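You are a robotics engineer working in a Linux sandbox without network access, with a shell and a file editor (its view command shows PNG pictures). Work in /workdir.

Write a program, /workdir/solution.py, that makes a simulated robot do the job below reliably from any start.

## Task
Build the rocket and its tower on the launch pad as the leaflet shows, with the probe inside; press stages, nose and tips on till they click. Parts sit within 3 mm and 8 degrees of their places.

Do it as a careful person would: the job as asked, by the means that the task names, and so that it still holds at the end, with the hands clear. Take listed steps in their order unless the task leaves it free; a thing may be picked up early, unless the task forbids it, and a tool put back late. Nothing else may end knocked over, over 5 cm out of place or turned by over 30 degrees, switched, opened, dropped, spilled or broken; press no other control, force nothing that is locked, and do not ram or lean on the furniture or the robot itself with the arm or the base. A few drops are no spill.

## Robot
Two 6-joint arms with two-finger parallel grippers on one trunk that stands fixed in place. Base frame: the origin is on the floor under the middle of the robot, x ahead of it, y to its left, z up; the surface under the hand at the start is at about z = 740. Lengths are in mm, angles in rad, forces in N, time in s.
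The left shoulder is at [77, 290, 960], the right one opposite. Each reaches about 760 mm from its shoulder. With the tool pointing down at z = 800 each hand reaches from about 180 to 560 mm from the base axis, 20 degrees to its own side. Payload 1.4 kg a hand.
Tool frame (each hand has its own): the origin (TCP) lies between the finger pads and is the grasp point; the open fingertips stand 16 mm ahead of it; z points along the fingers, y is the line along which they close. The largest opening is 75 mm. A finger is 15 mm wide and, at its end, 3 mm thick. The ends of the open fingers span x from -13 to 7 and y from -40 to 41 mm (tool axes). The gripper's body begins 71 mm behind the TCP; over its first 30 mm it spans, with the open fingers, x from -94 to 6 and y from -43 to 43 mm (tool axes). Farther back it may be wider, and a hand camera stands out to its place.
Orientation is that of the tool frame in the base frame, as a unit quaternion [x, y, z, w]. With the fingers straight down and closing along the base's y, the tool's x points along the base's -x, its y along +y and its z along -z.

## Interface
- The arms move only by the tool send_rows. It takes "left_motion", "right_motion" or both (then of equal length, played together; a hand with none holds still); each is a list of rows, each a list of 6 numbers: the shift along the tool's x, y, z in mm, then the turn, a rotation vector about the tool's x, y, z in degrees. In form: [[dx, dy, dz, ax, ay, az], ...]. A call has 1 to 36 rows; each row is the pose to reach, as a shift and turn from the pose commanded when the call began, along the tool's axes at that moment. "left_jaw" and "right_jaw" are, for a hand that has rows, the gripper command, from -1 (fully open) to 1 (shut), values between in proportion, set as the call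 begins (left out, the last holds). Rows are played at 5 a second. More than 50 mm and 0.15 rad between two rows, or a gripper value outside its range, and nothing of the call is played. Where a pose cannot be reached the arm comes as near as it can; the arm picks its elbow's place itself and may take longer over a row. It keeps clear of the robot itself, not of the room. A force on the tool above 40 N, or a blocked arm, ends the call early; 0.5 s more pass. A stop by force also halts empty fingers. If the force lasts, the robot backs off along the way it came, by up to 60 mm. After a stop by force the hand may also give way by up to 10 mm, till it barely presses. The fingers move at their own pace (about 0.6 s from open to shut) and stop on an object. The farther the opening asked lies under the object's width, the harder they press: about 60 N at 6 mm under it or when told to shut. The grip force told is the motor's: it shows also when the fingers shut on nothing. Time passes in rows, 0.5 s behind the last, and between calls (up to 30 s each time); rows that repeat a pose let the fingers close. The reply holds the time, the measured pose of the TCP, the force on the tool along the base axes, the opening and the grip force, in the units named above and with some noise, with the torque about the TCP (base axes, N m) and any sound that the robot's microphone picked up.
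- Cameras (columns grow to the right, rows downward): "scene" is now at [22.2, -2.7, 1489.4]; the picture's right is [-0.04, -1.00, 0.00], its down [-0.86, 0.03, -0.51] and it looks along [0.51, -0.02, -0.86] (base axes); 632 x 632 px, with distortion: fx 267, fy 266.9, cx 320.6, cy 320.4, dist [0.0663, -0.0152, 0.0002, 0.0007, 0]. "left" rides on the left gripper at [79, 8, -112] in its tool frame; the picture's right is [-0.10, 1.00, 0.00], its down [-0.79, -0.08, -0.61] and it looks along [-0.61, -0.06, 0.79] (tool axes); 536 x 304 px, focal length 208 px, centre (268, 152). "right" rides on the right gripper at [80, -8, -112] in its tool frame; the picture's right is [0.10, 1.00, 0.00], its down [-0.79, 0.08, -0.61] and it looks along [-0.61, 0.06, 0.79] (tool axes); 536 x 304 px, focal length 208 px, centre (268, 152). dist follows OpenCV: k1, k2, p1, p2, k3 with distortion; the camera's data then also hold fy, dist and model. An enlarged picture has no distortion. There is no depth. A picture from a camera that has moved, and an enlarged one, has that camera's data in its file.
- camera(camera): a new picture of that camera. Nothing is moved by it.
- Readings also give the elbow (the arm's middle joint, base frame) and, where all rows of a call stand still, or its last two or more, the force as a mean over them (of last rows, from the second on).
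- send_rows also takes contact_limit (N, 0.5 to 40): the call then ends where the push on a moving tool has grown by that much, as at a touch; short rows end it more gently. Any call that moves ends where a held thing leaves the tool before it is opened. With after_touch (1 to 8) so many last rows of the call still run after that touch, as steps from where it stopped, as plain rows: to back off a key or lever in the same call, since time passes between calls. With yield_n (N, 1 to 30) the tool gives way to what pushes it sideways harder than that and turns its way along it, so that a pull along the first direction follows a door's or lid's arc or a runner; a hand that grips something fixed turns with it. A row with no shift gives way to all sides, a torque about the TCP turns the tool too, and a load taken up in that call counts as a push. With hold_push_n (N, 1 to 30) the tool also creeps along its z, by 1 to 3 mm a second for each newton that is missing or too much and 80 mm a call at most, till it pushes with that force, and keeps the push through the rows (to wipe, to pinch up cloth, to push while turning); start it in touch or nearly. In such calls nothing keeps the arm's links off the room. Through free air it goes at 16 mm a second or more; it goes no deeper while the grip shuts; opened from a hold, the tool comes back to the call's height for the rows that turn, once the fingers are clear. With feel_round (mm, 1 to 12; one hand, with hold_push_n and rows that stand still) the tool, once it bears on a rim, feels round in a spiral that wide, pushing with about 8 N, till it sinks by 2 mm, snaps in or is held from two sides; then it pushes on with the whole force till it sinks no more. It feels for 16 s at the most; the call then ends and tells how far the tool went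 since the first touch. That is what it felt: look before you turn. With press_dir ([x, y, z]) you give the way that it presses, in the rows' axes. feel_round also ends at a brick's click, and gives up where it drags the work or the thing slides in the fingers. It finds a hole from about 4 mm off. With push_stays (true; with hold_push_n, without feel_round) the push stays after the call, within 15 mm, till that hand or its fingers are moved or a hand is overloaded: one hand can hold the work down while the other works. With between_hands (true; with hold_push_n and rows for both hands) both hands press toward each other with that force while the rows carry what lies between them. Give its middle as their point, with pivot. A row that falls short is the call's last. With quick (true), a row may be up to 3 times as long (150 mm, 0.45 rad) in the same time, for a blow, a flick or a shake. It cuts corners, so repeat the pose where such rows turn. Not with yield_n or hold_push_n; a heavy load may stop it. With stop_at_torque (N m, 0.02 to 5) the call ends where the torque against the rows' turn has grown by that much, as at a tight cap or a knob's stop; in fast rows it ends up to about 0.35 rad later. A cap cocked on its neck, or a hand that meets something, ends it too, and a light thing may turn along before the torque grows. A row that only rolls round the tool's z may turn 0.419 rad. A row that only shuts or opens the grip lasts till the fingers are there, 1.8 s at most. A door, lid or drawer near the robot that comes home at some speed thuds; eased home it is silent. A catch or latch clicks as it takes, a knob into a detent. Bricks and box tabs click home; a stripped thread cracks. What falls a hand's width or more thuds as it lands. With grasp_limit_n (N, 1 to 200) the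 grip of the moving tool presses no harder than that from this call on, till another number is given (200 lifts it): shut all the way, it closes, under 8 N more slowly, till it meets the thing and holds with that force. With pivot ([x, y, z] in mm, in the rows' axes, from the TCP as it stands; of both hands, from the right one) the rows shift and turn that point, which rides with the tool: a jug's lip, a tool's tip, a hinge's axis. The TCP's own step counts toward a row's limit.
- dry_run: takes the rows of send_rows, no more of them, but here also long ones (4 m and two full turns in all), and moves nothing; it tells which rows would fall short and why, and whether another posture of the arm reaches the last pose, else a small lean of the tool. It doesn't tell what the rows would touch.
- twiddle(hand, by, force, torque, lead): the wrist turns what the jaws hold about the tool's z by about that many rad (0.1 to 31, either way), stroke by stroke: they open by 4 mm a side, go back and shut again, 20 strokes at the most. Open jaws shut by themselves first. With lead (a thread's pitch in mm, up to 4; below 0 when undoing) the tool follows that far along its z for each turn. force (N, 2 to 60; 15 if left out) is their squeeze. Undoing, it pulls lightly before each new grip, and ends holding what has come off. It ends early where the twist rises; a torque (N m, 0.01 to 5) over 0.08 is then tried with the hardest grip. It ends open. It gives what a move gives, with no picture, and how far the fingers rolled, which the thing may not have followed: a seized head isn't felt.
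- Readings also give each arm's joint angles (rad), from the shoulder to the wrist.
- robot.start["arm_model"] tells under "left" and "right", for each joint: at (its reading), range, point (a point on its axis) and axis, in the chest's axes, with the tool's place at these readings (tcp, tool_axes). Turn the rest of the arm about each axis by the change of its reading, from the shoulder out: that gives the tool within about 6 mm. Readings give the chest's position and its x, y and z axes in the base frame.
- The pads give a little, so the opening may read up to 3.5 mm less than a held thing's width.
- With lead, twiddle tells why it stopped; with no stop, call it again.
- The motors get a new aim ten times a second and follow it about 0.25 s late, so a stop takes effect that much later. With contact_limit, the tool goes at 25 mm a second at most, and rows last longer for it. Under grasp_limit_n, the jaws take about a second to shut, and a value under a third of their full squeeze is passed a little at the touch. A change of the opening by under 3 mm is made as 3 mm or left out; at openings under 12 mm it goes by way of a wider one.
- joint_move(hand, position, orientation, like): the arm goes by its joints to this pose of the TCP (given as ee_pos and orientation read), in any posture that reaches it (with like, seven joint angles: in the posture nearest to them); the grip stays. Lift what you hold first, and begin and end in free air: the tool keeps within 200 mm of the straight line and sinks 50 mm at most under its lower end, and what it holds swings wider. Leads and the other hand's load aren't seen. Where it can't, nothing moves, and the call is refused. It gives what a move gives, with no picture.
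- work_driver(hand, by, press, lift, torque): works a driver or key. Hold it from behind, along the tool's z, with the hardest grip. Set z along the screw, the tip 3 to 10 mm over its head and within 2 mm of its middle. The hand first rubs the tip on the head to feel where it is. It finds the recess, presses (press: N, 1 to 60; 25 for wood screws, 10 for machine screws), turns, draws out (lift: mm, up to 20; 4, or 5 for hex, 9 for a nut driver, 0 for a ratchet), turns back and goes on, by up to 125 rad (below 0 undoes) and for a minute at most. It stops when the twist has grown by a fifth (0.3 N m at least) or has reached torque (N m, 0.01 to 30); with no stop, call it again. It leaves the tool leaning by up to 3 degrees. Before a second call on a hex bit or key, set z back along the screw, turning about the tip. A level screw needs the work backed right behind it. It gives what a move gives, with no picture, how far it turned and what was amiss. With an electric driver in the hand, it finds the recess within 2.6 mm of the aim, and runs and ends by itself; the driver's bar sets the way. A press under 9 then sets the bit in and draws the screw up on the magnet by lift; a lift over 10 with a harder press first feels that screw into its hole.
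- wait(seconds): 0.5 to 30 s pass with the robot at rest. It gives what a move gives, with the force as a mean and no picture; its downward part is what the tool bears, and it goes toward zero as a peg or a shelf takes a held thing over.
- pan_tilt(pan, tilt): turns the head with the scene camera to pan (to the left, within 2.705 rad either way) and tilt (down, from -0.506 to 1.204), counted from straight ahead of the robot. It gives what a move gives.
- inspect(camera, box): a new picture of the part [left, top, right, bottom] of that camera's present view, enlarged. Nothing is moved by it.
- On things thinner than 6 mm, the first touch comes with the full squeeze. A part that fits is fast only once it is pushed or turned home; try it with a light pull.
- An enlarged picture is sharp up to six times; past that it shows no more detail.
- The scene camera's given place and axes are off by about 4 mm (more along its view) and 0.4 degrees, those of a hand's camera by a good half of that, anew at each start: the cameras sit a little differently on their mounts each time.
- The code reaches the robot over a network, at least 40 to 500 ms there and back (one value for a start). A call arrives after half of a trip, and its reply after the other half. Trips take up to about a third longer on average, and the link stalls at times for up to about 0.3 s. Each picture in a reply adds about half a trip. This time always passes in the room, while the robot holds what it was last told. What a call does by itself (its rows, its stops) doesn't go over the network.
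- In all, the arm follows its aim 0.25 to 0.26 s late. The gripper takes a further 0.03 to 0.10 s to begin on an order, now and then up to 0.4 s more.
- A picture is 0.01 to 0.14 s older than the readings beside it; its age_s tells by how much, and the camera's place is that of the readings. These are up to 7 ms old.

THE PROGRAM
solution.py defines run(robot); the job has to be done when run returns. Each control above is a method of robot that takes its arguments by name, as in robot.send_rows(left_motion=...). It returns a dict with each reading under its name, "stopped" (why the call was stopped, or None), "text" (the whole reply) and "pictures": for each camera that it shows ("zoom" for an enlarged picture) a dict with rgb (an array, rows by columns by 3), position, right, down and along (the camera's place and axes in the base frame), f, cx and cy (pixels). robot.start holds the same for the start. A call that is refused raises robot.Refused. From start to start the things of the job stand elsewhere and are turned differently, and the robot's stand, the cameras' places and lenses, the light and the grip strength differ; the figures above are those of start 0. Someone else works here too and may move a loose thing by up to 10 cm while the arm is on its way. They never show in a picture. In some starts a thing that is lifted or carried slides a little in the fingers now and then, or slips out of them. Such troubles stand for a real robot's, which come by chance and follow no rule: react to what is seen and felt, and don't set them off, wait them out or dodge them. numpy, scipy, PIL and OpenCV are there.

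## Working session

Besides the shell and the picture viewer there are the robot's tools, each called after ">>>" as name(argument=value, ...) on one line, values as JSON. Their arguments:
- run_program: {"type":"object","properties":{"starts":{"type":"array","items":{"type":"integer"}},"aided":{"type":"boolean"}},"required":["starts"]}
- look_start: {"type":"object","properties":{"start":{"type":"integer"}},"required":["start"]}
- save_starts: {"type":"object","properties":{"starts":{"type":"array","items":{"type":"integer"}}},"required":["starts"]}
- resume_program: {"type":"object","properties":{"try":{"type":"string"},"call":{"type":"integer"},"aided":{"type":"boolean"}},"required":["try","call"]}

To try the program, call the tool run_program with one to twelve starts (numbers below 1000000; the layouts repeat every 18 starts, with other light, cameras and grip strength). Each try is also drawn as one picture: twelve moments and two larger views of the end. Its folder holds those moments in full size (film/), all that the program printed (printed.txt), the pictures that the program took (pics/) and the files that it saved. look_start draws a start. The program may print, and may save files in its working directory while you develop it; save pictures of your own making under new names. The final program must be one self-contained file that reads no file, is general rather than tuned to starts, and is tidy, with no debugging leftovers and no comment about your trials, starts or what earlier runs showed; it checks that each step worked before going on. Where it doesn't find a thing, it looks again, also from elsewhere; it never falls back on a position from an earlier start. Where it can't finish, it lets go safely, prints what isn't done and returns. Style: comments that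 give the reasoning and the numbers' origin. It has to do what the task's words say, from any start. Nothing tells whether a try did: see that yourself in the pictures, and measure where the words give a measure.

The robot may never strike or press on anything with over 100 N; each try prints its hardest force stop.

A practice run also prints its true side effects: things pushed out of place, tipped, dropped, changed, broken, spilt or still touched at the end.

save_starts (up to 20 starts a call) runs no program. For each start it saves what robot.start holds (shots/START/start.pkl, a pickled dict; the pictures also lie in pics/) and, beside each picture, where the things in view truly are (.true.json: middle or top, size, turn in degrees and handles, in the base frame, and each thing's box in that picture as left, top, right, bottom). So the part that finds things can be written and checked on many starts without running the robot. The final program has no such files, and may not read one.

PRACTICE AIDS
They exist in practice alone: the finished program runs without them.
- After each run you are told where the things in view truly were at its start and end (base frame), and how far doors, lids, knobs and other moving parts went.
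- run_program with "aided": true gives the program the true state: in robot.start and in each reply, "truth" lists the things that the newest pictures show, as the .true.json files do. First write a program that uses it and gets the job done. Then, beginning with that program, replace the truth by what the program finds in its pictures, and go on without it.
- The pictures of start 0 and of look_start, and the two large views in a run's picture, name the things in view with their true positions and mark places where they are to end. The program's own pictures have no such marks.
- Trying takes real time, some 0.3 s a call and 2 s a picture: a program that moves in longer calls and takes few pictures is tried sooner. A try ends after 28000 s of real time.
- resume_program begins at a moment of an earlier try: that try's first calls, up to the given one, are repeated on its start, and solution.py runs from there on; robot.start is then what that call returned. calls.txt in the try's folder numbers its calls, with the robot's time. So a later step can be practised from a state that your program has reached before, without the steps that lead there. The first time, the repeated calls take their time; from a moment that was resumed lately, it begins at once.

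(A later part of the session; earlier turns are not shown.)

```bash
cd /workdir && cat src/p6*.py src/p7*.py
```

```text
# ---------------------------------------------------------------------------
# An arm: where its tool truly is, and how to bring it somewhere against the joints' friction
# ---------------------------------------------------------------------------

STIFFNESS = np.array([80, 80, 80, 20, 10, 10.0])            # N m/rad: torque told over the joint's lag
FRICTION = np.array([0.55, 0.5, 1.0, 0.75, 0.72, 0.68]) * DEG   # lead that keeps an unloaded joint moving
FRICTION_PER_LOAD = np.array([0, 0.09, 0, 0.4, 0, 0]) * DEG     # more of it for each N m
STEP_SCATTER = np.array([0.12, 0.25, 0.3, 0.18, 0.1, 0.11]) * DEG   # a joint sticks and slips by this much
GIVE = np.array([0, 0.04, 0.03, 0.45, 0.5, 0]) * DEG        # the link behind a motor sags so much a N m
PLAY = np.array([0.16, 0.04, 0.01, 0.02, 0.06, 0.06]) * DEG     # and trails it by so much when driven
DRIFT = np.array([0.1, 0.06, 0.06, 0.12, 0.1, 0.1]) * DEG   # what these leave unexplained
JOINT_SETS = np.array(list(itertools.product((0.0, 1.0), repeat=6)))


class Setback(Exception):
    """Something is not as expected: the table has to be looked at again before the next try."""


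class Arm:
    """In the filter it has four errors a joint: zero, give, play and a drift that fades with travel."""

    def __init__(self, robot, belief, name):
        self.robot, self.belief, self.name = robot, belief, name
        self.side = 1 if name == 'left' else -1
        self.base = shift(60, 300 * self.side, 960)
        self.shoulder = Frame(belief, None, self.base, spread((0.3, 0.7, 0.1), 3.5))
        self.errors = np.array([np.zeros(6), GIVE, PLAY, np.zeros(6)])
        self.slot = belief.enrol(self, 24)
        belief.reset(self.slot, np.diag(np.r_[np.array([1.2, 1.2, 1.2, 2.5, 2.5, 2.5]) * DEG, 0.6 * GIVE,
                                              0.5 * PLAY, DRIFT] ** 2))
        self.extra_lead = np.zeros((2, 6))      # learnt for each way of turning
        self.q = self.aim = None
        self.held = self.sound = None       # the body in the hand, and whether the hold is fit to seat it
        self.clicks = 0
        self.take_readings(robot.start)
        self.view = Picture(robot.start['pictures'][name])
        self.mount = inverse(self.base @ forward(self.q)) @ self.view.given
        self.mount_samples = 1
        self.camera = Frame(belief, self, self.mount, spread(0.3, 2.0))
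        self.park = np.array([1.2 * self.side, -0.15, 0.1, -0.15, 0, 0])

    # -- where it is --

    def correct(self, step):
        self.errors += step.reshape(4, 6)

    def error_terms(self, q, lead):
        return np.array([np.ones(6), gravity_torques(q), -np.clip(lead / (0.25 * DEG), -1, 1), np.ones(6)])

    def true_joints(self):
        return self.q + (self.errors * self.error_terms(self.q, self.aim - self.q)).sum(0)

    def world(self):
        return self.shoulder.world() @ forward(self.true_joints())

    def world_screws(self):
        return adjoint(self.shoulder.world()) @ screws(self.true_joints())

    def jacobian(self):
        J = self.shoulder.jacobian()
        J[:, self.slot] = np.tile(self.world_screws(), 4) * self.error_terms(self.q, self.aim - self.q).ravel()
        return J

    def joints_for(self, T):
        """The readings at which the tool truly has the poses T; NaN where it cannot."""
        q = backward(inverse(self.shoulder.world()) @ T)
        if q.ndim == 1 and np.isfinite(q).all():
            return q - (self.errors * self.error_terms(q, 0 * q)).sum(0)
        return q - self.errors[0]

    def calibration(self, q):
        """The true tool in the frame of the tool as it is read at the joints q."""
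        return (inverse(self.base @ forward(q)) @ self.shoulder.world()
                @ forward(q + (self.errors * self.error_terms(q, 0 * q)).sum(0)))

    def set_joints(self, q, read_pose):
        """The pose that is read is finer than the joints' three decimals, and refines them."""
        T = self.base @ forward(q)
        J = adjoint(inverse(T) @ self.base) @ screws(q) / spread(0.05, 0.1)[:, None]
        miss = twist_of(inverse(T) @ read_pose) / spread(0.05, 0.1)
        q = q + np.linalg.solve(J.T @ J + np.eye(6) / (0.05 * DEG) ** 2, J.T @ miss)
        if self.q is None:
            self.aim = q
        else:
            # The first joint crosses its play within half a degree; the rest changes with the posture.
            moved = np.abs(q - self.q)
            keep = np.exp(-moved.max() / (25 * DEG) - moved / (np.array([1, 6, 6, 3, 3, 3]) * DEG))
            drift = slice(self.slot.stop - 6, self.slot.stop)
            self.errors[3] *= keep
            self.belief.P[drift] *= keep[:, None]
            self.belief.P[:, drift] *= keep
            self.belief.P[drift, drift] += np.diag((1 - keep ** 2) * DRIFT ** 2)
        self.q = q

    def take_readings(self, reply):
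        a = reply[self.name + '_joint angles']
        q = np.array([-self.side * a[0], a[1], a[3] - np.pi / 2, a[4] - np.pi / 2,
                      self.side * (a[5] - np.pi / 2), self.side * a[6]])
        self.set_joints(q, pose(Rotation.from_quat(reply[self.name + '_orientation']).as_matrix(),
                                reply[self.name + '_ee_pos']))
        self.opening = reply[self.name + '_gripper_width']
        self.listen(reply)

    def listen(self, reply):
        self.clicks += any(line.startswith('heard') and ('snap' in line or 'click' in line)
                           for line in reply['text'].splitlines())
        DEV.reply(self, reply)  # dev

    def loosen(self, angle):
        """Under a push the links give by more than is reckoned with."""
        drift = slice(self.slot.stop - 6, self.slot.stop)
        self.belief.P[drift, drift] += angle ** 2 * np.eye(6)

    def picture(self, box=None):
        """A picture from the hand. Its pose is the freshest reading of the arm."""
        reply = self.robot.inspect(camera=self.name, box=box) if box else self.robot.camera(camera=self.name)
        picture = Picture(reply['pictures']['zoom' if box else self.name])
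        self.listen(reply)
        self.mount_samples += 1
        seen = inverse(self.base @ forward(self.q) @ self.mount) @ picture.given
        self.mount = self.mount @ small_pose(twist_of(seen) / self.mount_samples)
        self.set_joints(self.q, picture.given @ inverse(self.mount))
        return picture

    def own_shapes(self):
        """What the hand's camera sees of the hand."""
        tool = self.world()
        return [(shape, tool @ shift(0, side * self.opening / 2, 0))
                for shape, side in zip(FINGER_SHAPES, (1, -1))] + [(PALM_SHAPE, tool)]

    # -- moving it --

    def send(self, aims, **options):
        """Plays joint aims as rows, with more rows put in where a step is too long for one. False if it was stopped."""
        path, last = [], self.aim
        for aim in np.clip(aims, Q_MIN - [0, 0, 0.06, 0, 0, 0], Q_MAX):
            step = twist_of(inverse(forward(last)) @ forward(aim))
            n = int(max(np.linalg.norm(step[:3]) / 0.135, np.linalg.norm(step[3:]) / 45)) + 1
            path += [last + (aim - last) * (k + 1) / n for k in range(n)]
            last = aim
        for k in range(0, len(path), 36):
            rows = [twist_of(T) for T in inverse(forward(self.aim)) @ forward(path[k:k + 36])]
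            reply = self.robot.send_rows(**{self.name + '_motion': [[*map(float, r[3:]), *map(float, r[:3] / DEG)]
                                                                    for r in rows]}, **options)
            self.aim = path[k:k + 36][-1]
            self.take_readings(reply)
            if reply['stopped']:
                self.resync()
                return False
        return True

    def resync(self):
        """After a stop the robot's commanded pose is not known: joint_move sets it anew."""
        T = self.base @ forward(self.q)
        self.aim = self.q
        self.take_readings(self.robot.joint_move(hand=self.name, position=T[:3, 3].tolist(),
                                                 orientation=Rotation.from_matrix(T[:3, :3]).as_quat().tolist()))

    def lead(self, q, way):
        """How far the aim has to run ahead of joints that turn this way (+1, -1 or 0)."""
        return way * (FRICTION + FRICTION_PER_LOAD * np.abs(gravity_torques(q))
                      + np.where(way > 0, *self.extra_lead))

    def follow(self, waypoints, step=40.0, free=True, **options):
        """Goes through joint waypoints at up to `step` mm a row, slowing down at both ends. Where the way
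        is `free`, how short it falls corrects the leads."""
        points = np.vstack([self.q, waypoints])
        dense = np.vstack([np.linspace(a, b, 12, endpoint=False) for a, b in itertools.pairwise(points)] + [points[-1]])
        tools = forward(dense)
        strides = np.maximum(np.linalg.norm(np.diff(tools[:, :3, 3], axis=0), axis=1) / step,
                             np.linalg.norm(np.diff(tools[:, :3, :3], axis=0), axis=(1, 2)) / (0.0045 * step))
        along = np.r_[0, np.cumsum(strides + 1e-9)]
        n = int(along[-1] + min(2.5 * along[-1], 2.6)) + 1
        pace = np.minimum(np.minimum(np.arange(n) + 1.0, n - np.arange(n) - 0.4), 2.5)
        path = np.array([np.interp(np.cumsum(pace) / pace.sum() * along[-1], along, joint) for joint in dense.T]).T
        aims, way, reached = [], np.zeros(6), self.q
        for q, ahead in zip(path, np.vstack([path[1:], path[-1:]])):
            starts = np.abs(ahead - reached) > 0.06 * DEG
            way = np.where(starts, np.sign(ahead - reached), way)
            reached = np.where(starts, q, reached)
            aims.append(q + self.lead(q, way))
        start, goal = self.q, points[-1]
        # At rest the joints are left unloaded, but for the first one: it stays on one side of its play.
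        rest = np.zeros(6)
        rest[0] = 0.25 * DEG * (way[0] or np.sign(self.aim[0] - self.q[0]))
        if not self.send(aims + [aims[-1], goal + rest], **options):
            raise Setback(f'the {self.name} arm was stopped on its way')
        if free:
            short = np.clip((goal - self.q) * way, -0.4 * DEG, 0.4 * DEG) * (np.abs(goal - start) > 0.06 * DEG)
            self.extra_lead += 0.35 * short * [way > 0, way < 0]
            self.extra_lead = np.clip(self.extra_lead, -0.5 * FRICTION, FRICTION)

    def joints_above(self, T, height):
        """The joints for the highest pose, up to `height` mm over T, that the arm reaches."""
        for h in np.arange(height, -3, -3):
            q = self.joints_for(shift(0, 0, h) @ T)
            if np.isfinite(q).all() and (q > Q_MIN).all() and (q < Q_MAX).all():
                return q
        raise Setback(f'the {self.name} arm does not reach')

    def line_to(self, T, step=15.0, free=True):
        """Moves the tool straight to a pose, or as far toward it as the arm reaches."""
        start = self.world()
        twist = twist_of(inverse(start) @ T)
        n = int(np.linalg.norm(twist[3:]) / 8) + 1
        path = np.array([self.joints_for(start @ small_pose(twist * (k + 1) / n)) for k in range(n)])
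        path = path[np.isfinite(path).all(1)]
        if len(path):
            self.follow(path, step, free)

    def miss(self, T, point):
        """The turn and the shift of a point of the tool (base axes) that would bring it to T,
        and what each joint does toward them."""
        now = self.world()
        place = apply(now, point)
        turn = Rotation.from_matrix(T[:3, :3] @ now[:3, :3].T).as_rotvec()
        return np.r_[turn, apply(T, point) - place], adjoint(shift(*-place)) @ self.world_screws()

    def nudge(self, miss, J, weigh):
        """One small correction; True if none is needed. `weigh` takes a miss to multiples of what
        is allowed. Each joint that moves adds its scatter, so the best set of joints is sought."""
        miss, J = weigh @ miss, weigh @ J
        if miss @ miss < 1:
            return True
        lever = (J * J).sum(0)
        sets = J * JOINT_SETS[:, None]
        steps = np.linalg.solve(sets.transpose(0, 2, 1) @ sets + np.diag(1e-4 * lever + 0.05 / DEG ** 2),
                                (miss @ sets)[..., None])[..., 0]
        cost = ((miss - steps @ J.T) ** 2).sum(1) + 0.5 * JOINT_SETS @ (lever * STEP_SCATTER ** 2)
        step = steps[1 + cost[1:].argmin()]
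        self.follow([self.q + np.where(step == 0, 0, np.sign(step) * np.maximum(np.abs(step), 0.1 * DEG))], 15.0)
        return False

    def jaw(self, opening):
        """The option of send_rows that sets an opening (mm; 0 squeezes)."""
        return {self.name + '_jaw': float(np.clip(1 - 2 * opening / FULL_OPENING, -1, 1))}

    def grip(self, opening):
        self.send([self.aim], **self.jaw(opening))

    def push(self, q, force, point):
        """Aims so far beyond the joints q that their springs put a pure force (N, base axes) on a point of
        the tool. It comes and goes in small steps, since the joints do not all follow equally fast."""
        J = adjoint(shift(*-apply(self.world(), point))) @ self.world_screws()
        aim = q + J[3:].T @ force / 1000 / STIFFNESS
        rows = int(np.linalg.norm(J[3:] @ (aim - self.aim)) / 7) + 2
        return self.send([*np.linspace(self.aim, aim, rows + 1)[1:], aim])


# ---------------------------------------------------------------------------
# Planning: which hand, which grip, and where to put a part down if one grip cannot do it all.
# Everything stands on the table, so a hand that is clear at a pose is clear straight above it too.
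# ---------------------------------------------------------------------------

FINGER_GAP = 5.0        # mm of air on each side of a part that the open fingers need at the least
MOVE_COST = 6.0         # an extra put-down counts as much as a tight and stretched grip
# Safety margins (mm) grow from the fingertips, whose place is known best, toward the arm.
HAND_MARGINS = np.r_[np.tile(0.8 + 0.04 * (16 - FINGER_BALLS[:, 2]), 2), np.full(len(HAND_BALLS), 5.0)]
BALL_GROUPS = [HAND_MARGINS < 1.4, (HAND_MARGINS >= 1.4) & (HAND_MARGINS < 5), HAND_MARGINS >= 5]


def clearances(centres, radii, room):
    """Air (n, m) round balls (n, m, 3): over the table and from the columns near them."""
    air = centres[..., 2] - TABLE_Z
    if len(centres):
        low, high = centres.min((0, 1)), centres.max((0, 1))
        reach = room[:, 3:6].sum(1)[:, None] + radii.max() + 30
        near = room[((room[:, :2] > low[:2] - reach) & (room[:, :2] < high[:2] + reach)).all(1)
                    & (room[:, 6] > (centres[..., 2] - radii).min() - 30)]
        for k in range(0, len(centres), 64):
            air[k:k + 64] = np.minimum(air[k:k + 64], distances(centres[k:k + 64], near))
    return air - radii


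def posture_cost(q):
    """Rises toward the joints' ends, where a correction or a push has no room."""
    room = np.minimum(q - Q_MIN, Q_MAX - q) - [0.05, 0.05, 0.03, 0.08, 0.06, 0.08]
    cost = (np.exp(-np.maximum(room, 0) / [0.1, 0.1, 0.22, 0.12, 0.15, 0.1]) * [2, 2, 4, 3, 3, 2]).sum(-1)
    return np.where((room > 0).all(-1), cost + 0.4 * q[..., 4] ** 2, np.inf)


def hand_cost(tools, openings, room):
    centres, radii = hand_balls(tools, openings)
    air = clearances(centres, radii + HAND_MARGINS, room)
    least = np.array([air[:, group].min(1) for group in BALL_GROUPS])
    return np.where((least > 0).all(0), (2.5 * np.exp(-np.maximum(least, 0) / [[2], [3], [8]])).sum(0), np.inf)


class Router:
    """Weighs the ways of handling one part. `grips` are tool poses in its frame; if a hand holds it,
    that hold is the last of them."""

    def __init__(self, arms, kind, held=None):
        self.arms, self.kind = arms, kind
        self.grips, self.widths, self.sound = kind.grips, kind.widths, kind.sound
        if held is not None:
            # A hold that is there already is not given up for a millimetre less air at its release.
            self.grips = np.r_[self.grips, [inverse(held.T)]]
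            self.widths, self.sound = np.r_[self.widths, held.parent.opening - 2], np.r_[self.sound, held.parent.sound]

    def costs(self, T, room, rise):
        """For the part at T: the cost (arm, grip) of holding it there and up to `rise` mm higher,
        and which of its like turns gives that cost."""
        tools = T @ self.kind.alike[:, None] @ self.grips
        lean = np.arctan2(-tools[..., 2, 0], -tools[..., 2, 2])
        level = np.abs(tools[..., 2, 1])
        # The hand's camera sees a part and what is under it best at a lean of about 25 degrees.
        base = ((lean - 25 * DEG) / (35 * DEG)) ** 2 + 8 * level + 3 * ~self.sound
        possible = (level < 0.7) & (lean > -55 * DEG) & (lean < 101 * DEG)
        openings = np.broadcast_to(self.widths, base.shape)[possible] + 2 * FINGER_GAP
        tools = tools[possible]
        costs = np.full((len(self.arms),) + base.shape, np.inf)
        for cost, arm in zip(costs, self.arms):
            q = arm.joints_for(tools)
            with np.errstate(invalid='ignore'):
                c = base[possible] + np.maximum(posture_cost(q),
                                                0.7 * posture_cost(arm.joints_for(shift(0, 0, rise) @ tools)))
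            ok = np.isfinite(c)
            if ok.any():
                c[ok] += hand_cost(tools[ok], openings[ok], room)
                ok = np.isfinite(c)
                c[ok] += np.where(clearances(*link_balls(arm.base, q[ok]), room).min(1) > 12, 0, np.inf)
            cost[possible] = c
        return costs.min(1), costs.argmin(1)

    def station(self, T, room, rise=None, shorts=(0.0,)):
        rise = rise or 0.5 * self.kind.height + 25
        found = [self.costs(shift(0, 0, short) @ T, room, rise - short) for short in shorts]
        costs = np.array([cost + short / 8 for (cost, _), short in zip(found, shorts)])
        best = costs.argmin(0)
        return Station(T, costs.min(0), np.choose(best, [turn for _, turn in found]), np.array(shorts)[best], False)

    def seat(self, T, room):
        station = self.station(T, room, self.kind.depth + 10, (0, 6, 12, 18) if self.kind is FIN else (0,))
        return station._replace(cost=np.where(self.sound, station.cost, np.inf), seat=True)

    def hand(self, arm):
        cost = np.full((len(self.arms), len(self.grips)), np.inf)
        cost[self.arms.index(arm), -1] = 0
        return Station(None, cost, None, None, False)

    def between(self, spots, room, lying):
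        """Stations at the freest of the spots, at all turns; with the part lying too, if it does so now."""
        air = np.minimum(distances(spots, room), 120)
        merit = air - 0.2 * np.abs(spots[:, 0] - 430) - 0.1 * np.abs(spots[:, 1])
        merit[air < self.kind.shape.radius * 0.5 + 25] = -np.inf
        stations = []
        for _ in range(8):
            if np.isfinite(merit.max()):
                spot = spots[merit.argmax()]
                merit[np.linalg.norm(spots - spot, axis=1) < 100] = -np.inf
                for rest in [np.eye(4)] + lying:
                    stations += [self.station(on_table(*spot[:2], yaw * DEG) @ rest, room)
                                 for yaw in range(0, 360 // len(self.kind.alike) if rest[2, 2] > 0.99 else 360, 15)]
        return [station for station in stations if np.isfinite(station.cost.min())]


# A pose at which a part may be taken or left. For each arm and grip it has a cost, the like turn of the
# part that this needs, and how far short of the pose it is let go where the fingers cannot follow (a fin).
Station = collections.namedtuple('Station', 'T cost turn short seat')


def best_move(start, end):
    cost = start.cost + end.cost
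    return cost.min(), np.unravel_index(cost.argmin(), cost.shape)


def best_detour(start, end, stations):
    """The cost of the cheapest way by one or two of the stations, and the first of them."""
    if not stations:
        return np.inf, None
    costs = np.array([s.cost.ravel() for s in stations])
    onward = (costs + end.cost.ravel()).min(1)
    onward = np.minimum(onward, [((costs + c).min(1) + onward).min() + MOVE_COST for c in costs])
    total = (costs + start.cost.ravel()).min(1) + MOVE_COST + onward
    return total.min(), stations[total.argmin()]


def travel_path(arm, goal, room, load):
    """Joint waypoints from where the arm is to the joints `goal`: straight if that is clear,
    else by way of poses higher up and nearer to the shoulder. `load` are balls in the tool frame."""
    widened = room + [0, 0, 0, 0, 0, 80, 0]     # a thing may have been moved since it was last seen

    def retreats(q):
        T = arm.base @ forward(q)
        inward = unit(arm.base[:2, 3] - T[:2, 3])
        found = [q]
        for up, back in ((35, 0), (70, 10), (110, 0), (110, 50), (170, 30), (170, 110), (240, 90), (240, 190)):
            higher = backward(inverse(arm.base) @ shift(*inward * back, up) @ T)
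            if np.isfinite(higher).all():
                found.append(np.clip(higher, Q_MIN, Q_MAX))
        return found

    def cost(a, b):
        n = int(np.abs(b - a) @ [500, 500, 400, 250, 180, 130] / 30) + 2
        q = np.linspace(a, b, n)
        tools = arm.base @ forward(q) @ arm.calibration(a)
        carried = load[:, :3] @ tools[:, :3, :3].transpose(0, 2, 1) + tools[:, None, :3, 3], load[:, 3]
        centres, radii = zip(hand_balls(tools, arm.opening), link_balls(arm.base, q), carried)
        centres, radii = np.concatenate(centres, 1), np.concatenate(radii)
        air = clearances(centres, radii, room).min(1)
        unsafe = clearances(centres[:, ::4], radii[::4], widened).min(1) < 5
        # The tool trails its rows by centimetres when it is fast: 30 mm of air are wanted on the way.
        return effort(a, b) + (np.maximum(30 - air, 0) ** 2 / 30 + 200 * (air < 3) + 4 * unsafe).sum()

    def effort(a, b):
        return np.abs(b - a) @ [30, 30, 30, 12, 9, 6]

    ups, downs = retreats(arm.q), retreats(goal)
    leave, arrive = [cost(arm.q, q) for q in ups], [cost(q, goal) for q in downs]
    best = np.inf, None
    for bound, i, j in sorted((leave[i] + arrive[j] + effort(a, b), i, j)
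                              for i, a in enumerate(ups) for j, b in enumerate(downs)):
        if bound < best[0]:
            total = leave[i] + arrive[j] + cost(ups[i], downs[j])
            if total < best[0]:
                best = total, [ups[i], downs[j], goal]
    return best[1]
```

```bash
cd /workdir && cat src/p8b*.py hooks.py body.py
```

```text
# ---------------------------------------------------------------------------
# The scene: all bodies, the cameras that measure them, and the arms' ways between them
# ---------------------------------------------------------------------------

SHAPE_ERROR = spread(0.15, 0.1)             # how well the shapes above match the real parts
UNPLACED = spread((0, 0, 20), (30, 30, 0))  # all that is known is that it rests on the table
SLID = spread((2, 8, 2), (4, 0.5, 4))       # how a part may slide between the pads, along the tool's axes
IN_RACK = spread((1.0, 0.3, 1.0), (1.5, 0.4, 0.2))


class Scene:
    def __init__(self, robot):
        self.robot, self.belief, self.rng = robot, Belief(), np.random.default_rng(0)
        self.arms = [Arm(robot, self.belief, name) for name in ('left', 'right')]
        self.head = None
        self.pad, rack = Body(self.belief, PAD), Body(self.belief, RACK)
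        self.stock = ([self.pad, rack] + [Body(self.belief, FIN, rack, slot, IN_RACK) for slot in RACK_SLOTS]
                      + [Body(self.belief, kind) for kind, _, _ in STEPS if kind is not FIN])
        self.clutter, self.spots = np.zeros((0, 7)), None

    def bodies(self):
        """Those whose places are known."""
        return [body for body in self.stock if not any(b.lost for b in body.line())]

    def room(self, without=None):
        return np.vstack([b.kind.room(b.world()) for b in self.bodies() if b is not without] + [self.clutter])

    def outline(self, body):
        return apply(body.world(), body.kind.shape.corners)

    # -- measuring --

    def things(self, arm):
        return [(b.kind.shape, b.world()) for b in self.bodies()] + (arm.own_shapes() if arm else [])

    def fit(self, body, picture, camera, looser=0):
        """Fits one body in a picture from the frame `camera`. Also gives what that measures in the filter."""
        pivot = body.world()
        A = adjoint(inverse(pivot)) @ (body.jacobian() - camera.jacobian())
        return Fit(picture, camera.world() @ picture.turn, self.things(camera.parent), [self.bodies().index(body)],
                   pivot, A @ self.belief.P @ A.T + looser, self.rng), A

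    def measure(self, body, picture, camera):
        """True if the body's edges are met about where they are expected."""
        fit, A = self.fit(body, picture, camera)
        if isinstance(body.parent, Arm) and fit.share < 0.9:
            slid = adjoint(inverse(body.T) @ shift(*PINCH)) * SLID
            wider, _ = self.fit(body, picture, camera, slid @ slid.T)
            if wider.share > max(fit.share + 0.12, 0.5):
                DEV.log('    slid', fit.share, wider.share, wider.twist / spread(1, 1))  # dev
                body.loosen(SLID, inverse(body.T) @ shift(*PINCH))
                fit = wider
        body.last = (fit.count, fit.share, fit.surprise if fit.count else 0)  # dev
        if fit.share > 0.45 and fit.surprise < 5:
            self.belief.update(A, *fit.measurement(SHAPE_ERROR))
            body.doubts = 0
            return True
        body.doubts += fit.count > 30 and fit.share < 0.3
        return False

    def observe(self, picture, camera, bodies=None):
        """Measures some bodies or all, one in the hand last. Gives those that were met."""
        bodies = sorted(bodies or self.bodies(), key=lambda body: isinstance(body.parent, Arm))
        seen = [body for body in bodies if self.measure(body, picture, camera)]
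        DEV.observed(self, picture, camera, bodies)  # dev
        return seen

    def picture(self, arm, points):
        """A picture from the hand, enlarged on some points by up to four times."""
        view = arm.view
        pixels = np.clip(view.pixels(apply(inverse(arm.camera.world()), points)), 0, view.size)
        middle = (pixels.min(0) + pixels.max(0)) / 2
        half = view.size * np.clip(((np.ptp(pixels, axis=0) + 24) / view.size).max(), 0.25, 1) / 2
        middle = np.clip(middle, half, view.size - half)
        return arm.picture([int(round(v)) for v in (*(middle - half), *(middle + half))])

    def look_round(self, arm):
        return self.observe(arm.picture(), arm.camera)

    def look_at(self, arm, body):
        """True if an enlarged picture from the hand shows the body."""
        return body in self.observe(self.picture(arm, self.outline(body)), arm.camera, body.line()[::-1])

    def calibrate(self, arm):
        """The hand's camera is degrees off at first: all bodies together show by how much."""
        pad = self.pad.world()[:3, 3]
        toward = np.arctan2(*(pad - arm.base[:3, 3])[1::-1])
        for heading, lean in ((0, 25), (35, 15), (-35, 30)):
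            T = (shift(min(pad[0], 510), pad[1], TABLE_Z + 215) @ rot(2, toward + heading * DEG) @ shift(-120, 0, 0)
                 @ rot(1, -lean * DEG) @ TOOL_DOWN)
            q = arm.joints_for(T)
            if not np.isfinite(q).all():
                continue
            self.travel(arm, np.clip(q, Q_MIN, Q_MAX))
            picture = arm.picture()
            camera = arm.camera.world()
            A = -adjoint(inverse(camera)) @ arm.camera.jacobian()
            fit = Fit(picture, camera, self.things(arm), range(len(self.bodies())), camera,
                      A @ self.belief.P @ A.T, self.rng)
            DEV.log('calibrate', arm.name, fit.count, fit.share, fit.twist / spread(1, 1))  # dev
            if fit.share > 0.25:
                self.belief.update(A, *fit.measurement(spread(0.3, 2.0)))
                self.observe(picture, arm.camera)

    # -- finding --

    def as_kind(self, body):
        """A body with all that stands on it."""
        things = [(b.kind.shape, inverse(body.world()) @ b.world()) for b in self.stock if body in b.line()]
        return body.kind if len(things) == 1 else Assembly(things)

    def relocate(self, plan, camera, wanted):
        """Seeks some bodies anywhere in a plan. Those that it does not show stay as they were."""
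        survey = Survey(plan, self.rng)
        wanted = [body for body in wanted if not any(b in wanted for b in body.line()[1:])]
        for body in self.bodies():
            if not any(b in wanted for b in body.line()):
                survey.strike_out(body.kind.shape, body.world())
        kinds = [self.as_kind(body) for body in wanted]
        found = survey.find(kinds)
        placed = []
        while found:
            # Like bodies go to the nearest of the places found.
            _, i, j = min((np.linalg.norm((body.world() - T)[:3, 3]), i, j) for i, body in enumerate(wanted)
                          for j, (kind, T) in enumerate(found) if kinds[i] is kind and body not in placed)
            body, T = wanted[i], found.pop(j)[1]
            DEV.log('  found', body.kind.name, T[:3, 3], round(T[2, 2], 2), 'was', body.world()[:3, 3] if not body.lost else '-')  # dev
            self.rest(body, T, 0.6 * ON_TABLE)
            body.lost, body.built, body.doubts = False, body is self.pad, 0
            placed.append(body)
        for body in placed:
            # It was found relative to the camera, and so shares the camera's error.
            self.unsettle(body, UNPLACED)
            A = adjoint(inverse(self.middle(body)))[2:5] @ (body.jacobian() - camera.jacobian())
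            self.belief.update(A, np.diag((0.4 * ON_TABLE[2:5]) ** -2), np.zeros(3))
            self.measure(body, plan, camera)
        return survey

    def rest(self, body, T, sigma):
        """Puts a body on the table. One that lies may do so at a somewhat other slope than its kind's."""
        if T[2, 2] < 0.99:
            sigma = np.maximum(sigma, spread((2.5, 2.5, 0), (0, 0, 0.7)))
        body.put(None, T, np.zeros(6))
        self.unsettle(body, sigma)

    def unsettle(self, body, sigma):
        """Allows that a body has moved; `sigma` holds along the base's axes, about the body's middle."""
        body.loosen(sigma, inverse(body.world()) @ self.middle(body))

    def middle(self, body):
        return shift(*apply(body.world(), body.kind.shape.centre))

    def unsure(self):
        return [body for body in self.stock if not isinstance(body.parent, Arm) and (body.lost or body.doubts > 1)]

    def survey(self):
        """Takes the whole table in from the head, with the arms out of the way."""
        for arm in self.arms:
            self.park(arm)
        if self.head is None:
            self.robot.pan_tilt(pan=0.0, tilt=0.95)
            self.view = Picture(self.robot.camera(camera='scene')['pictures']['scene'])
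            self.head = Frame(self.belief, None, self.view.given, spread(0.4, 4.0))
        view, side = self.view, 0.5 * self.view.f
        corners = view.pixels(apply(inverse(view.given), [(x, y, TABLE_Z) for x in PLAN_X for y in PLAN_Y]))
        low, high = np.clip(corners.min(0), 0, view.size), np.clip(corners.max(0), 0, view.size) - side
        lefts, tops = (np.linspace(a, b, int((b - a) / (0.95 * side)) + 2) for a, b in zip(low, high))
        tiles = [Picture(self.robot.inspect(camera='scene', box=[int(v) for v in (u, v, u + side, v + side)])
                         ['pictures']['zoom']) for v in tops for u in lefts]
        plan = table_plan(tiles, self.head.world())
        DEV.plan(plan, tiles)  # dev
        loose = [body for body in self.bodies() if not body.built and not isinstance(body.parent, Arm)]
        for body in loose:
            if not self.measure(body, plan, self.head):
                body.doubts = 2
        survey = self.relocate(plan, self.head, self.unsure())
        if self.spots is None:
            self.clutter, self.spots = survey.clutter(), survey.spots()
        DEV.observed(self, plan, self.head, self.bodies())  # dev

    def glance(self, arm):
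        """Seeks what is in doubt in one picture from the hand."""
        picture = arm.picture()
        self.observe(picture, arm.camera)
        if self.unsure():
            self.relocate(table_plan([picture], arm.camera.world()), arm.camera, self.unsure())

    def search(self):
        """The head does not see behind the rocket or close under itself: the hands look there."""
        for x, y, lean in ((270, 130, -20), (400, 130, 15), (400, 350, 10), (480, 150, 35)):
            for arm in self.arms:
                if any(body.lost for body in self.stock):
                    T = shift(x, y * arm.side, TABLE_Z + 230) @ rot(2, -20 * DEG * arm.side) @ rot(1, -lean * DEG)
                    self.travel(arm, arm.joints_above(shift(0, 0, -60) @ T @ TOOL_DOWN, 60))
                    self.glance(arm)

    # -- moving --

    def load(self, arm):
        """Balls in the tool frame that cover what the hand holds."""
        if arm.held is None:
            return np.zeros((0, 4))
        corners = arm.held.kind.shape.corners
        corners = corners[::len(corners) // 60 + 1]
        return np.c_[apply(arm.held.T, corners), np.full(len(corners), 2.0)]

    def park(self, arm):
        if np.abs(arm.q - arm.park).max() > 0.1:
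            arm.follow(travel_path(arm, arm.park, self.room(arm.held), self.load(arm)))

    def travel(self, arm, q, **options):
        for other in self.arms:
            if other is not arm:
                self.park(other)
        arm.follow(travel_path(arm, q, self.room(arm.held), self.load(arm)), **options)


import pickle,time,os,traceback
from PIL import Image
class Dev:
    n=0;t0=time.time();f=None;save=True;plans=0;last=None
    def log(s,*a):
        if s.f is None: s.f=open('log.txt','w');np.set_printoptions(precision=2,suppress=True,linewidth=190)
        print(*[round(float(x),2) if isinstance(x,(float,np.floating)) else x for x in a],file=s.f,flush=True)
    def clock(s): return round(time.time()-s.t0)
    def reply(s,arm,r):
        if arm.name+'_contact_force' in r: s.last=r
        for l in r['text'].split('\n'):
            if l.startswith(('heard','stopped')): s.log('    !!',l)
    def force(s,arm): return s.last[arm.name+'_contact_force']
    def plan(s,plan,tiles):
        s.plans+=1
        if s.plans==1: pickle.dump([dict(rgb=t.rgb.astype('u1'),f=t.f,cx=t.centre[0]+.5,cy=t.centre[1]+.5,position=t.given[:3,3],right=t.given[:3,0],down=t.given[:3,1],along=t.given[:3,2]) for t in tiles],open('tiles.pkl','wb'))
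    def observed(s,job,pic,camera,bodies):
        s.n+=1
        s.log('      pic',s.n,' '.join('%s:%d/%.2f/%.1f'%(b.kind.name[:4]+b.kind.name[-1],*b.last) for b in bodies if getattr(b,'last',(0,))[0]))
        if not s.save: return
        th=job.things(camera.parent);E=Edges(pic,camera.world()@pic.turn,th,range(len(th)))
        im=pic.rgb.clip(0,255).astype('u1').copy()
        if len(E.pixel):
            off,st=E.match(2.5)
            for p,o,t in zip(E.pixel,off,st): cv2.circle(im,tuple(np.round(p*4).astype(int).tolist()),2,(0,255,0) if t>.2 and abs(o)<1.3 else (255,0,255),-1,cv2.LINE_AA,2)
        cv2.putText(im,str(s.n),(4,16),0,.5,(0,255,255))
        os.makedirs('ov',exist_ok=True);Image.fromarray(im).save('ov/%03d.jpg'%s.n,quality=88)
DEV=Dev()
def run(robot):
    job=Job(robot)
    try:
        job.build();job.finish()
    except Exception:
        DEV.log(traceback.format_exc());raise
    DEV.log('end',DEV.clock())
```

```bash
cd /workdir && cat src/p9*.py
```

```text
# ---------------------------------------------------------------------------
# Fitting a part into its seat
# ---------------------------------------------------------------------------

IN_HAND = spread((0.7, 1.5, 0.7), 1.0)          # just after the grip, along the tool's axes
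IN_SEAT = spread((0.5, 0.5, 1.0), (0.25, 0.25, 0.4))    # the seats have about 0.3 mm of play
HOME = 1.5      # mm over its place up to which a part counts as seated: half of what the task allows


class Fitting:
    """Brings the part in a hand to `place` in the frame of `host`, or to `short` mm over it."""

    def __init__(self, scene, arm, host, place, short):
        self.scene, self.arm, self.host, self.place, self.short = scene, arm, host, place, short
        self.body, self.kind = arm.held, arm.held.kind
        self.foot = np.array([3.0 if self.kind is FIN else 0, 0, 0])    # the middle of what enters the seat
        self.clicks = arm.clicks

    def seat(self):
        return self.host.world() @ self.place

    def tool_at(self, height):
        return self.seat() @ shift(0, 0, height) @ inverse(self.body.T)

    def offset(self):
        return apply(inverse(self.seat()) @ self.body.world(), self.foot) - self.foot

    def level(self):
        return self.offset()[2]

    def entered(self):
        return self.level() < self.kind.depth - 2.5 and np.linalg.norm(self.offset()[:2]) < 4

    def look(self):
        """Measures the part and the seat in one picture: what is wrong with the arm then drops out."""
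        scene = self.scene
        scene.check_hold(self.arm)
        below = apply(self.seat(), self.kind.shape.corners - [0, 0, 25])
        picture = scene.picture(self.arm, np.vstack([scene.outline(self.body), below[below[:, 2] > TABLE_Z]]))
        self.body.loosen(0.1 * IN_HAND, inverse(self.body.T) @ shift(*PINCH))
        return self.body in scene.observe(picture, self.arm.camera, [b for b in scene.bodies() if b.built] + [self.body])

    def note(self, what):  # dev
        DEV.log('   ', what, self.offset(), twist_of(inverse(self.seat()) @ self.body.world())[:3] / DEG, 'F', DEV.force(self.arm))  # dev

    def approach(self):
        for body in self.host.line()[:-1]:
            body.loosen(0.4 * IN_SEAT)
        self.scene.travel(self.arm, self.arm.joints_above(self.tool_at(self.kind.depth + 4), 18))
        self.scene.look_round(self.arm)
        if not self.look():
            self.arm.sound = False
            raise Setback(f'the {self.kind.name} does not show in the hand')

    def align(self, aside):
        """Hovers 5 mm over the seat, such that the shoulder alone can lower the part onto it, `aside` of its
        middle: one joint moves far more truly than six. Gives the shoulder's turn for that."""
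        arm, depth = self.arm, self.kind.depth
        arm.line_to(shift(*aside) @ self.tool_at(depth + 6), 8.0)
        looked = False
        for k in range(18):
            miss, J = arm.miss(shift(*aside) @ self.tool_at(depth), apply(self.body.T, self.foot))
            gap, drop = -miss[5], J[:, 1] / -J[5, 1]
            # The chamfers take in about 1 mm; what the joints cannot do at once is asked for less and less.
            allowed = spread((1.0, 1.0, 30 if self.kind.round else 1.2), 0.45) * (1 + 0.08 * k)
            weigh = (np.eye(6) + np.outer(drop, np.eye(6)[5])) / allowed[:, None]
            weigh[5, 5] = 1 / 4
            DEV.log('    hover', ((miss - gap * drop) / spread(1, 1))[:5], gap, looked)  # dev
            if gap < 1.5:
                arm.follow([arm.q + np.eye(6)[1] * (5 - gap) / J[5, 1]], 4.0, free=False)
                looked = False
            elif k > 0 and not arm.nudge(miss - 5 * drop, J, weigh):
                looked = False
            elif looked and k > 0:
                break
            else:
                self.look()
                looked = True
        return (max(gap, 0) + 3) / -J[5, 1]

    def push(self, q, force):
        return self.arm.push(q, -force * self.seat()[:3, 2], apply(self.body.T, self.foot))

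    def joints_toward(self, height):
        """The joints for another level, with the part left where the seat has guided it sideways."""
        change = self.arm.joints_for(self.tool_at(height)) - self.arm.joints_for(self.tool_at(self.level()))
        return self.arm.q + np.nan_to_num(change)

    def slide(self, forces):
        """Pushes the part down 6 mm at a time, with the next force whenever it has stuck."""
        forces = list(forces)
        while forces and (level := self.level()) > self.short + 0.7:
            self.push(self.joints_toward(max(level - 6, self.short - 1)), forces[0])
            self.note('slide %d' % forces[0])  # dev
            if level - self.level() < 1.5:
                forces.pop(0)
        self.push(self.arm.q, 1.5)
        self.arm.loosen(0.1 * DEG)
        self.look()
        self.note('slid')  # dev

    def enter(self):
        """The camera judges distance least well, so later tries begin a little farther or nearer."""
        away = unit((self.seat() - self.arm.camera.world())[:3, 3] * [1, 1, 0])
        for aside in (0, 1.0, -1.0):
            turn = self.align(aside * away)
            self.arm.follow([self.arm.q + np.eye(6)[1] * turn], 4.0, free=False)
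            self.note('landed')  # dev
            self.slide((4, 6, 8, 11))
            if self.entered() or self.arm.clicks > self.clicks:
                return
            self.body.loosen(0.5 * IN_HAND, inverse(self.body.T) @ shift(*PINCH))
        self.arm.line_to(self.tool_at(self.kind.depth + 15))
        self.arm.sound = False
        raise Setback(f'the {self.kind.name} does not go in')

    def press(self):
        """Ever harder till the click, short of the 40 N at which the robot stops. True if it was heard."""
        q = self.joints_toward(-1)
        for force in range(12, 38, 3):
            if self.arm.clicks > self.clicks or not self.push(q, force):
                break
            self.note('press %d' % force)  # dev
        self.push(self.arm.q, 1.5)
        return self.arm.clicks > self.clicks

    def run(self):
        """True if the part sits in its seat after the hand has left it."""
        scene, arm, body = self.scene, self.arm, self.body
        if not self.entered():
            self.approach()
            self.enter()
        if self.kind.clicks:
            fast = self.press()
        else:
            fast = True
            if self.level() > self.short + HOME:
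                self.slide((8, 12, 16))
        # What is let go short of its place may slide on.
        level = 0 if self.kind.clicks and fast else max(self.level(), 0)
        self.push(arm.q, 0)
        body.put(self.host, self.place @ shift(0, 0, level / 2), spread((1, 1, 2), (0.6, 0.6, 1.5 + level / 2)))
        scene.release(arm)
        self.note('left')  # dev
        if self.level() > HOME or not fast:
            return False
        body.settle(self.place, IN_SEAT)
        return True


# ---------------------------------------------------------------------------
# The job
# ---------------------------------------------------------------------------

Route = collections.namedtuple('Route', 'cost body arm grip width sound target turn short')


class Job(Scene):
    MOVES_A_STEP = 16       # picks, put-downs and setbacks after which a step is given up

    def __init__(self, robot):
        super().__init__(robot)
        self.placed = [None] * len(STEPS)
        self.pad.built = True

    # -- the leaflet --

    def open_steps(self):
        return [step for step, body in enumerate(self.placed) if not (body and body.built)]

    def host(self, step):
        return self.pad if STEPS[step][1] is None else self.placed[STEPS[step][1]]

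    def goal(self, step):
        host = self.host(step)
        return (host.world() if host else self.goal(STEPS[step][1])) @ STEPS[step][2]

    def loose(self):
        return [body for body in self.bodies() if not body.built and body.kind is not RACK]

    def room_at(self, step, body):
        """The room when a step has come: earlier parts are in the rocket then, and gone from the table."""
        earlier = [k for k in self.open_steps() if k < step]
        gone = {STEPS[k][0] for k in earlier} - {STEPS[step][0]}
        return np.vstack([b.kind.room(b.world()) for b in self.bodies() if b is not body and (b.built or b.kind not in gone)]
                         + [STEPS[k][0].room(self.goal(k)) for k in earlier] + [self.clutter])

    # -- choosing --

    def route(self, body, step, detours=True):
        """The next leg on the cheapest way of a body to its seat in a step."""
        kind, room, later = body.kind, self.room(body), self.room_at(step, body)
        held = isinstance(body.parent, Arm)
        router = Router(self.arms, kind, body if held else None)
        start = router.hand(body.parent) if held else router.station(body.world(), room)
        target = end = router.seat(self.goal(step), later)
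        now = step == self.open_steps()[0]
        cost = best_move(start, end)[0] if now else np.inf
        if detours and cost > 2 * MOVE_COST and np.isfinite(start.cost.min()):
            lying = [rest for rest in kind.rests[1:] if abs(rest[2, 2] - body.world()[2, 2]) < 0.09]
            stations = router.between(self.spots, np.vstack([room, later]), lying)
            if kind is TOWER_ARM and now:
                # On the tower but turned wrongly, it can be taken flatter than from the table.
                stations += [router.seat(end.T @ Q, room) for Q in QUARTERS[1:]]
            around, first = best_detour(start, end, stations)
            if around < cost:
                cost, target = around, first
        i, g = best_move(start, target)[1]
        grip = router.grips[g] if held else kind.alike[start.turn[i, g]] @ router.grips[g]
        return Route(cost, body, self.arms[i], grip, router.widths[g], router.sound[g], target,
                     kind.alike[target.turn[i, g]], target.short[i, g])

    def last_step_for(self, body):
        return [step for step in self.open_steps() if STEPS[step][0] is body.kind][-1]

    def choose(self, step):
        """First comes any part that the growing rocket would put out of reach, then the part of this step."""
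        for body in self.loose():
            if body.kind not in (FIN, STEPS[step][0]):
                later = self.last_step_for(body)
                if np.isinf(Router(self.arms, body.kind).station(body.world(), self.room_at(later, body)).cost.min()):
                    route = self.route(body, later)
                    if np.isfinite(route.cost):
                        return route
        options = [body for body in self.loose() if body.kind is STEPS[step][0]]
        # One that is in this seat already is finished first.
        options = [body for body in options if self.in_seat(body, step)] or options
        routes = [self.route(body, step, detours=False) for body in options]
        if min((route.cost for route in routes), default=0) > 2 * MOVE_COST:
            routes = [self.route(body, step) for body in options]
        return min(routes, key=lambda route: route.cost, default=None)

    def in_seat(self, body, step):
        off = inverse(self.goal(step)) @ body.kind.nearest(body.world(), self.goal(step))
        return np.linalg.norm(off[:2, 3]) < 4 and off[2, 3] < body.kind.depth - 2.5 and np.trace(off[:3, :3]) > 2.95

    # -- handling --

    def opening(self, tool, width, body):
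        """As wide round a part as the neighbours allow, up to 13 mm a side."""
        room = self.room(body)
        gap = next((gap for gap in (13, 10, 7.5, 6) if np.isfinite(hand_cost(tool[None], width + 2 * gap + 2, room)[0])),
                   FINGER_GAP - 0.5)
        return min(width + 2 * gap, FULL_OPENING)

    def over(self, tool, body):
        """How far the tool has to rise for the fingertips to be over a body."""
        return self.outline(body)[:, 2].max() - apply(tool, PINCH)[2] + 10

    def check_hold(self, arm):
        """Shut on nothing, the fingers read about 0; the thinnest part, a fin, reads 3 mm."""
        body = arm.held
        if body and arm.opening < 1.5:
            self.rest(body, body.world(), ON_TABLE)
            body.lost, arm.held = True, None
            raise Setback(f'the {body.kind.name} is not in the hand')

    def pick(self, route, lift):
        arm, body, G = route.arm, route.body, route.grip
        tool = body.world() @ G
        self.travel(arm, arm.joints_above(tool, self.over(tool, body) + 15),
                    **arm.jaw(self.opening(tool, route.width, body)))
        if body not in self.look_round(arm) and not self.look_at(arm, body):
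            body.doubts = 2
            raise Setback(f'the {body.kind.name} is not where it was')
        arm.line_to(shift(0, 0, 1.5) @ body.world() @ G)
        if not self.look_at(arm, body):
            body.doubts = 2
            raise Setback(f'the {body.kind.name} is not between the fingers')
        axes = (body.world() @ G)[:3, :3].T
        weigh = np.zeros((7, 6))
        weigh[:3, :3], weigh[3:6, 3:], weigh[6, 5] = axes / (np.c_[2, 3, 2].T * DEG), axes / np.c_[3, 1.5, 3].T, 1 / 1.5
        for k in range(6):
            miss, J = arm.miss(body.world() @ G, PINCH)
            if arm.nudge(miss, J, weigh / (1 + 0.1 * k)):
                break
        arm.grip(0)
        DEV.log('  gripped', arm.opening, 'after', k, miss / spread(1, 1))  # dev
        if body.parent:
            self.unsettle(body.parent, 0.3 * ON_TABLE if body.kind is FIN else IN_SEAT)
        # The pads centre the part and square it up; its place and turn in their plane stay as they were.
        pinch = shift(*PINCH)
        off = twist_of(inverse(arm.world() @ pinch) @ body.world() @ G @ pinch) * [0, 1, 0, 1, 0, 1]
        body.put(arm, pinch @ small_pose(off) @ inverse(G @ pinch), IN_HAND, G @ pinch)
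        if not route.sound:
            body.loosen(spread((2, 2, 15 * (not body.kind.round)), 2), shift(*apply(G, PINCH)))
        arm.held, arm.sound = body, route.sound and abs(arm.opening + 1 - route.width) < 2.5
        self.check_hold(arm)
        if lift:
            arm.line_to(shift(0, 0, 25) @ arm.world(), 10.0)
            self.check_hold(arm)
            before = body.T  # dev
            arm.sound &= self.look_at(arm, body)
            DEV.log('  lifted', arm.sound, twist_of(inverse(before @ G @ pinch) @ body.T @ G @ pinch) / spread(1, 1), arm.opening)  # dev

    def release(self, arm):
        """Opens the hand, lifts it off the part and checks that the part has stayed."""
        body, arm.held = arm.held, None
        arm.grip(self.opening(arm.world(), arm.opening + 1, body))
        arm.line_to(shift(0, 0, self.over(arm.world(), body) + 12) @ arm.world(), 10.0)
        if not self.look_at(arm, body):
            body.doubts = 2
            raise Setback(f'the {body.kind.name} is not where it was let go')

    def put_down(self, arm, T):
        body = arm.held
        self.travel(arm, arm.joints_above(T @ inverse(body.T), 30))
        self.check_hold(arm)
        self.look_round(arm)
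        self.look_at(arm, body)
        arm.line_to(shift(0, 0, 7) @ T @ inverse(body.T), 10.0)
        # The joints' springs turn the 4 mm too many into a push of a newton or two.
        arm.line_to(shift(0, 0, -4) @ T @ inverse(body.T), 4.0, free=False)
        now = body.world()
        DEV.log('  put down', twist_of(inverse(T) @ now) / spread(1, 1), DEV.force(arm))  # dev
        arm.push(arm.q, np.zeros(3), PINCH)
        self.rest(body, shift(*(now - T)[:2, 3], 0) @ T, ON_TABLE)
        self.release(arm)

    def advance(self, step):
        """One move toward a step: a pick, a put-down or the fitting."""
        for body in self.bodies():
            if body.parent is None and body is not self.pad:
                self.unsettle(body, 0.12 * ON_TABLE)
        holder = next((arm for arm in self.arms if arm.held), None)
        if holder:
            self.check_hold(holder)
            body = holder.held
            route = self.route(body, step if body.kind is STEPS[step][0] else self.last_step_for(body))
        else:
            route = self.choose(step)
        if route is None or np.isinf(route.cost):
            raise Setback(f'no way is found to fit the {STEPS[step][0].name}')
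        arm, body = route.arm, route.body
        tool = (route.target.T @ route.turn if holder else body.world()) @ route.grip  # dev
        DEV.log('== step', step, 'deliver' if holder else 'pick', body.kind.name, arm.name, 'cost', route.cost, 'lean', round(np.degrees(np.arctan2(-tool[2, 0], -tool[2, 2]))), 'at', tool[:3, 3].round(), 'seat' if route.target.seat else 'table', 'short', route.short, 't', DEV.clock())  # dev
        final = np.allclose(route.target.T, self.goal(step))
        if not holder:
            self.pick(route, lift=not (final and self.in_seat(body, step)))
        elif not route.target.seat:
            self.put_down(arm, route.target.T @ route.turn)
        else:
            host = self.host(step)
            body.relabel(inverse(route.turn))
            if Fitting(self, arm, host, inverse(host.world()) @ route.target.T, route.short).run() and final:
                body.built, self.placed[step] = True, body

    def recover(self):
        """Lifts the hands, and finds what is lost or in doubt: from the hand, from the head, from all round."""
        for arm in self.arms:
            if np.abs(arm.q - arm.park).max() > 0.1:
                arm.line_to(shift(0, 0, 50) @ arm.world(), 10.0)
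                self.check_hold(arm)
                self.glance(arm)
        if self.unsure():
            self.survey()
            self.search()

    def build(self):
        self.survey()
        self.search() if self.pad.lost else None
        for arm in self.arms:
            self.calibrate(arm)
        moves, shaken = collections.Counter(), bool(self.unsure())
        while (steps := self.open_steps()) and moves[steps[0]] < self.MOVES_A_STEP:
            moves[steps[0]] += 1
            try:
                if shaken:
                    self.recover()
                shaken = False
                self.advance(steps[0])
            except Setback as setback:
                DEV.log('!! SETBACK', setback)  # dev
                print('Setback:', setback)
                shaken = True

    def finish(self):
        for arm in self.arms:
            self.park(arm)
        undone = [STEPS[step][0].name for step in self.open_steps()]
        print('Not done: ' + ', '.join(undone) if undone else 'The rocket and its tower are built.')
```

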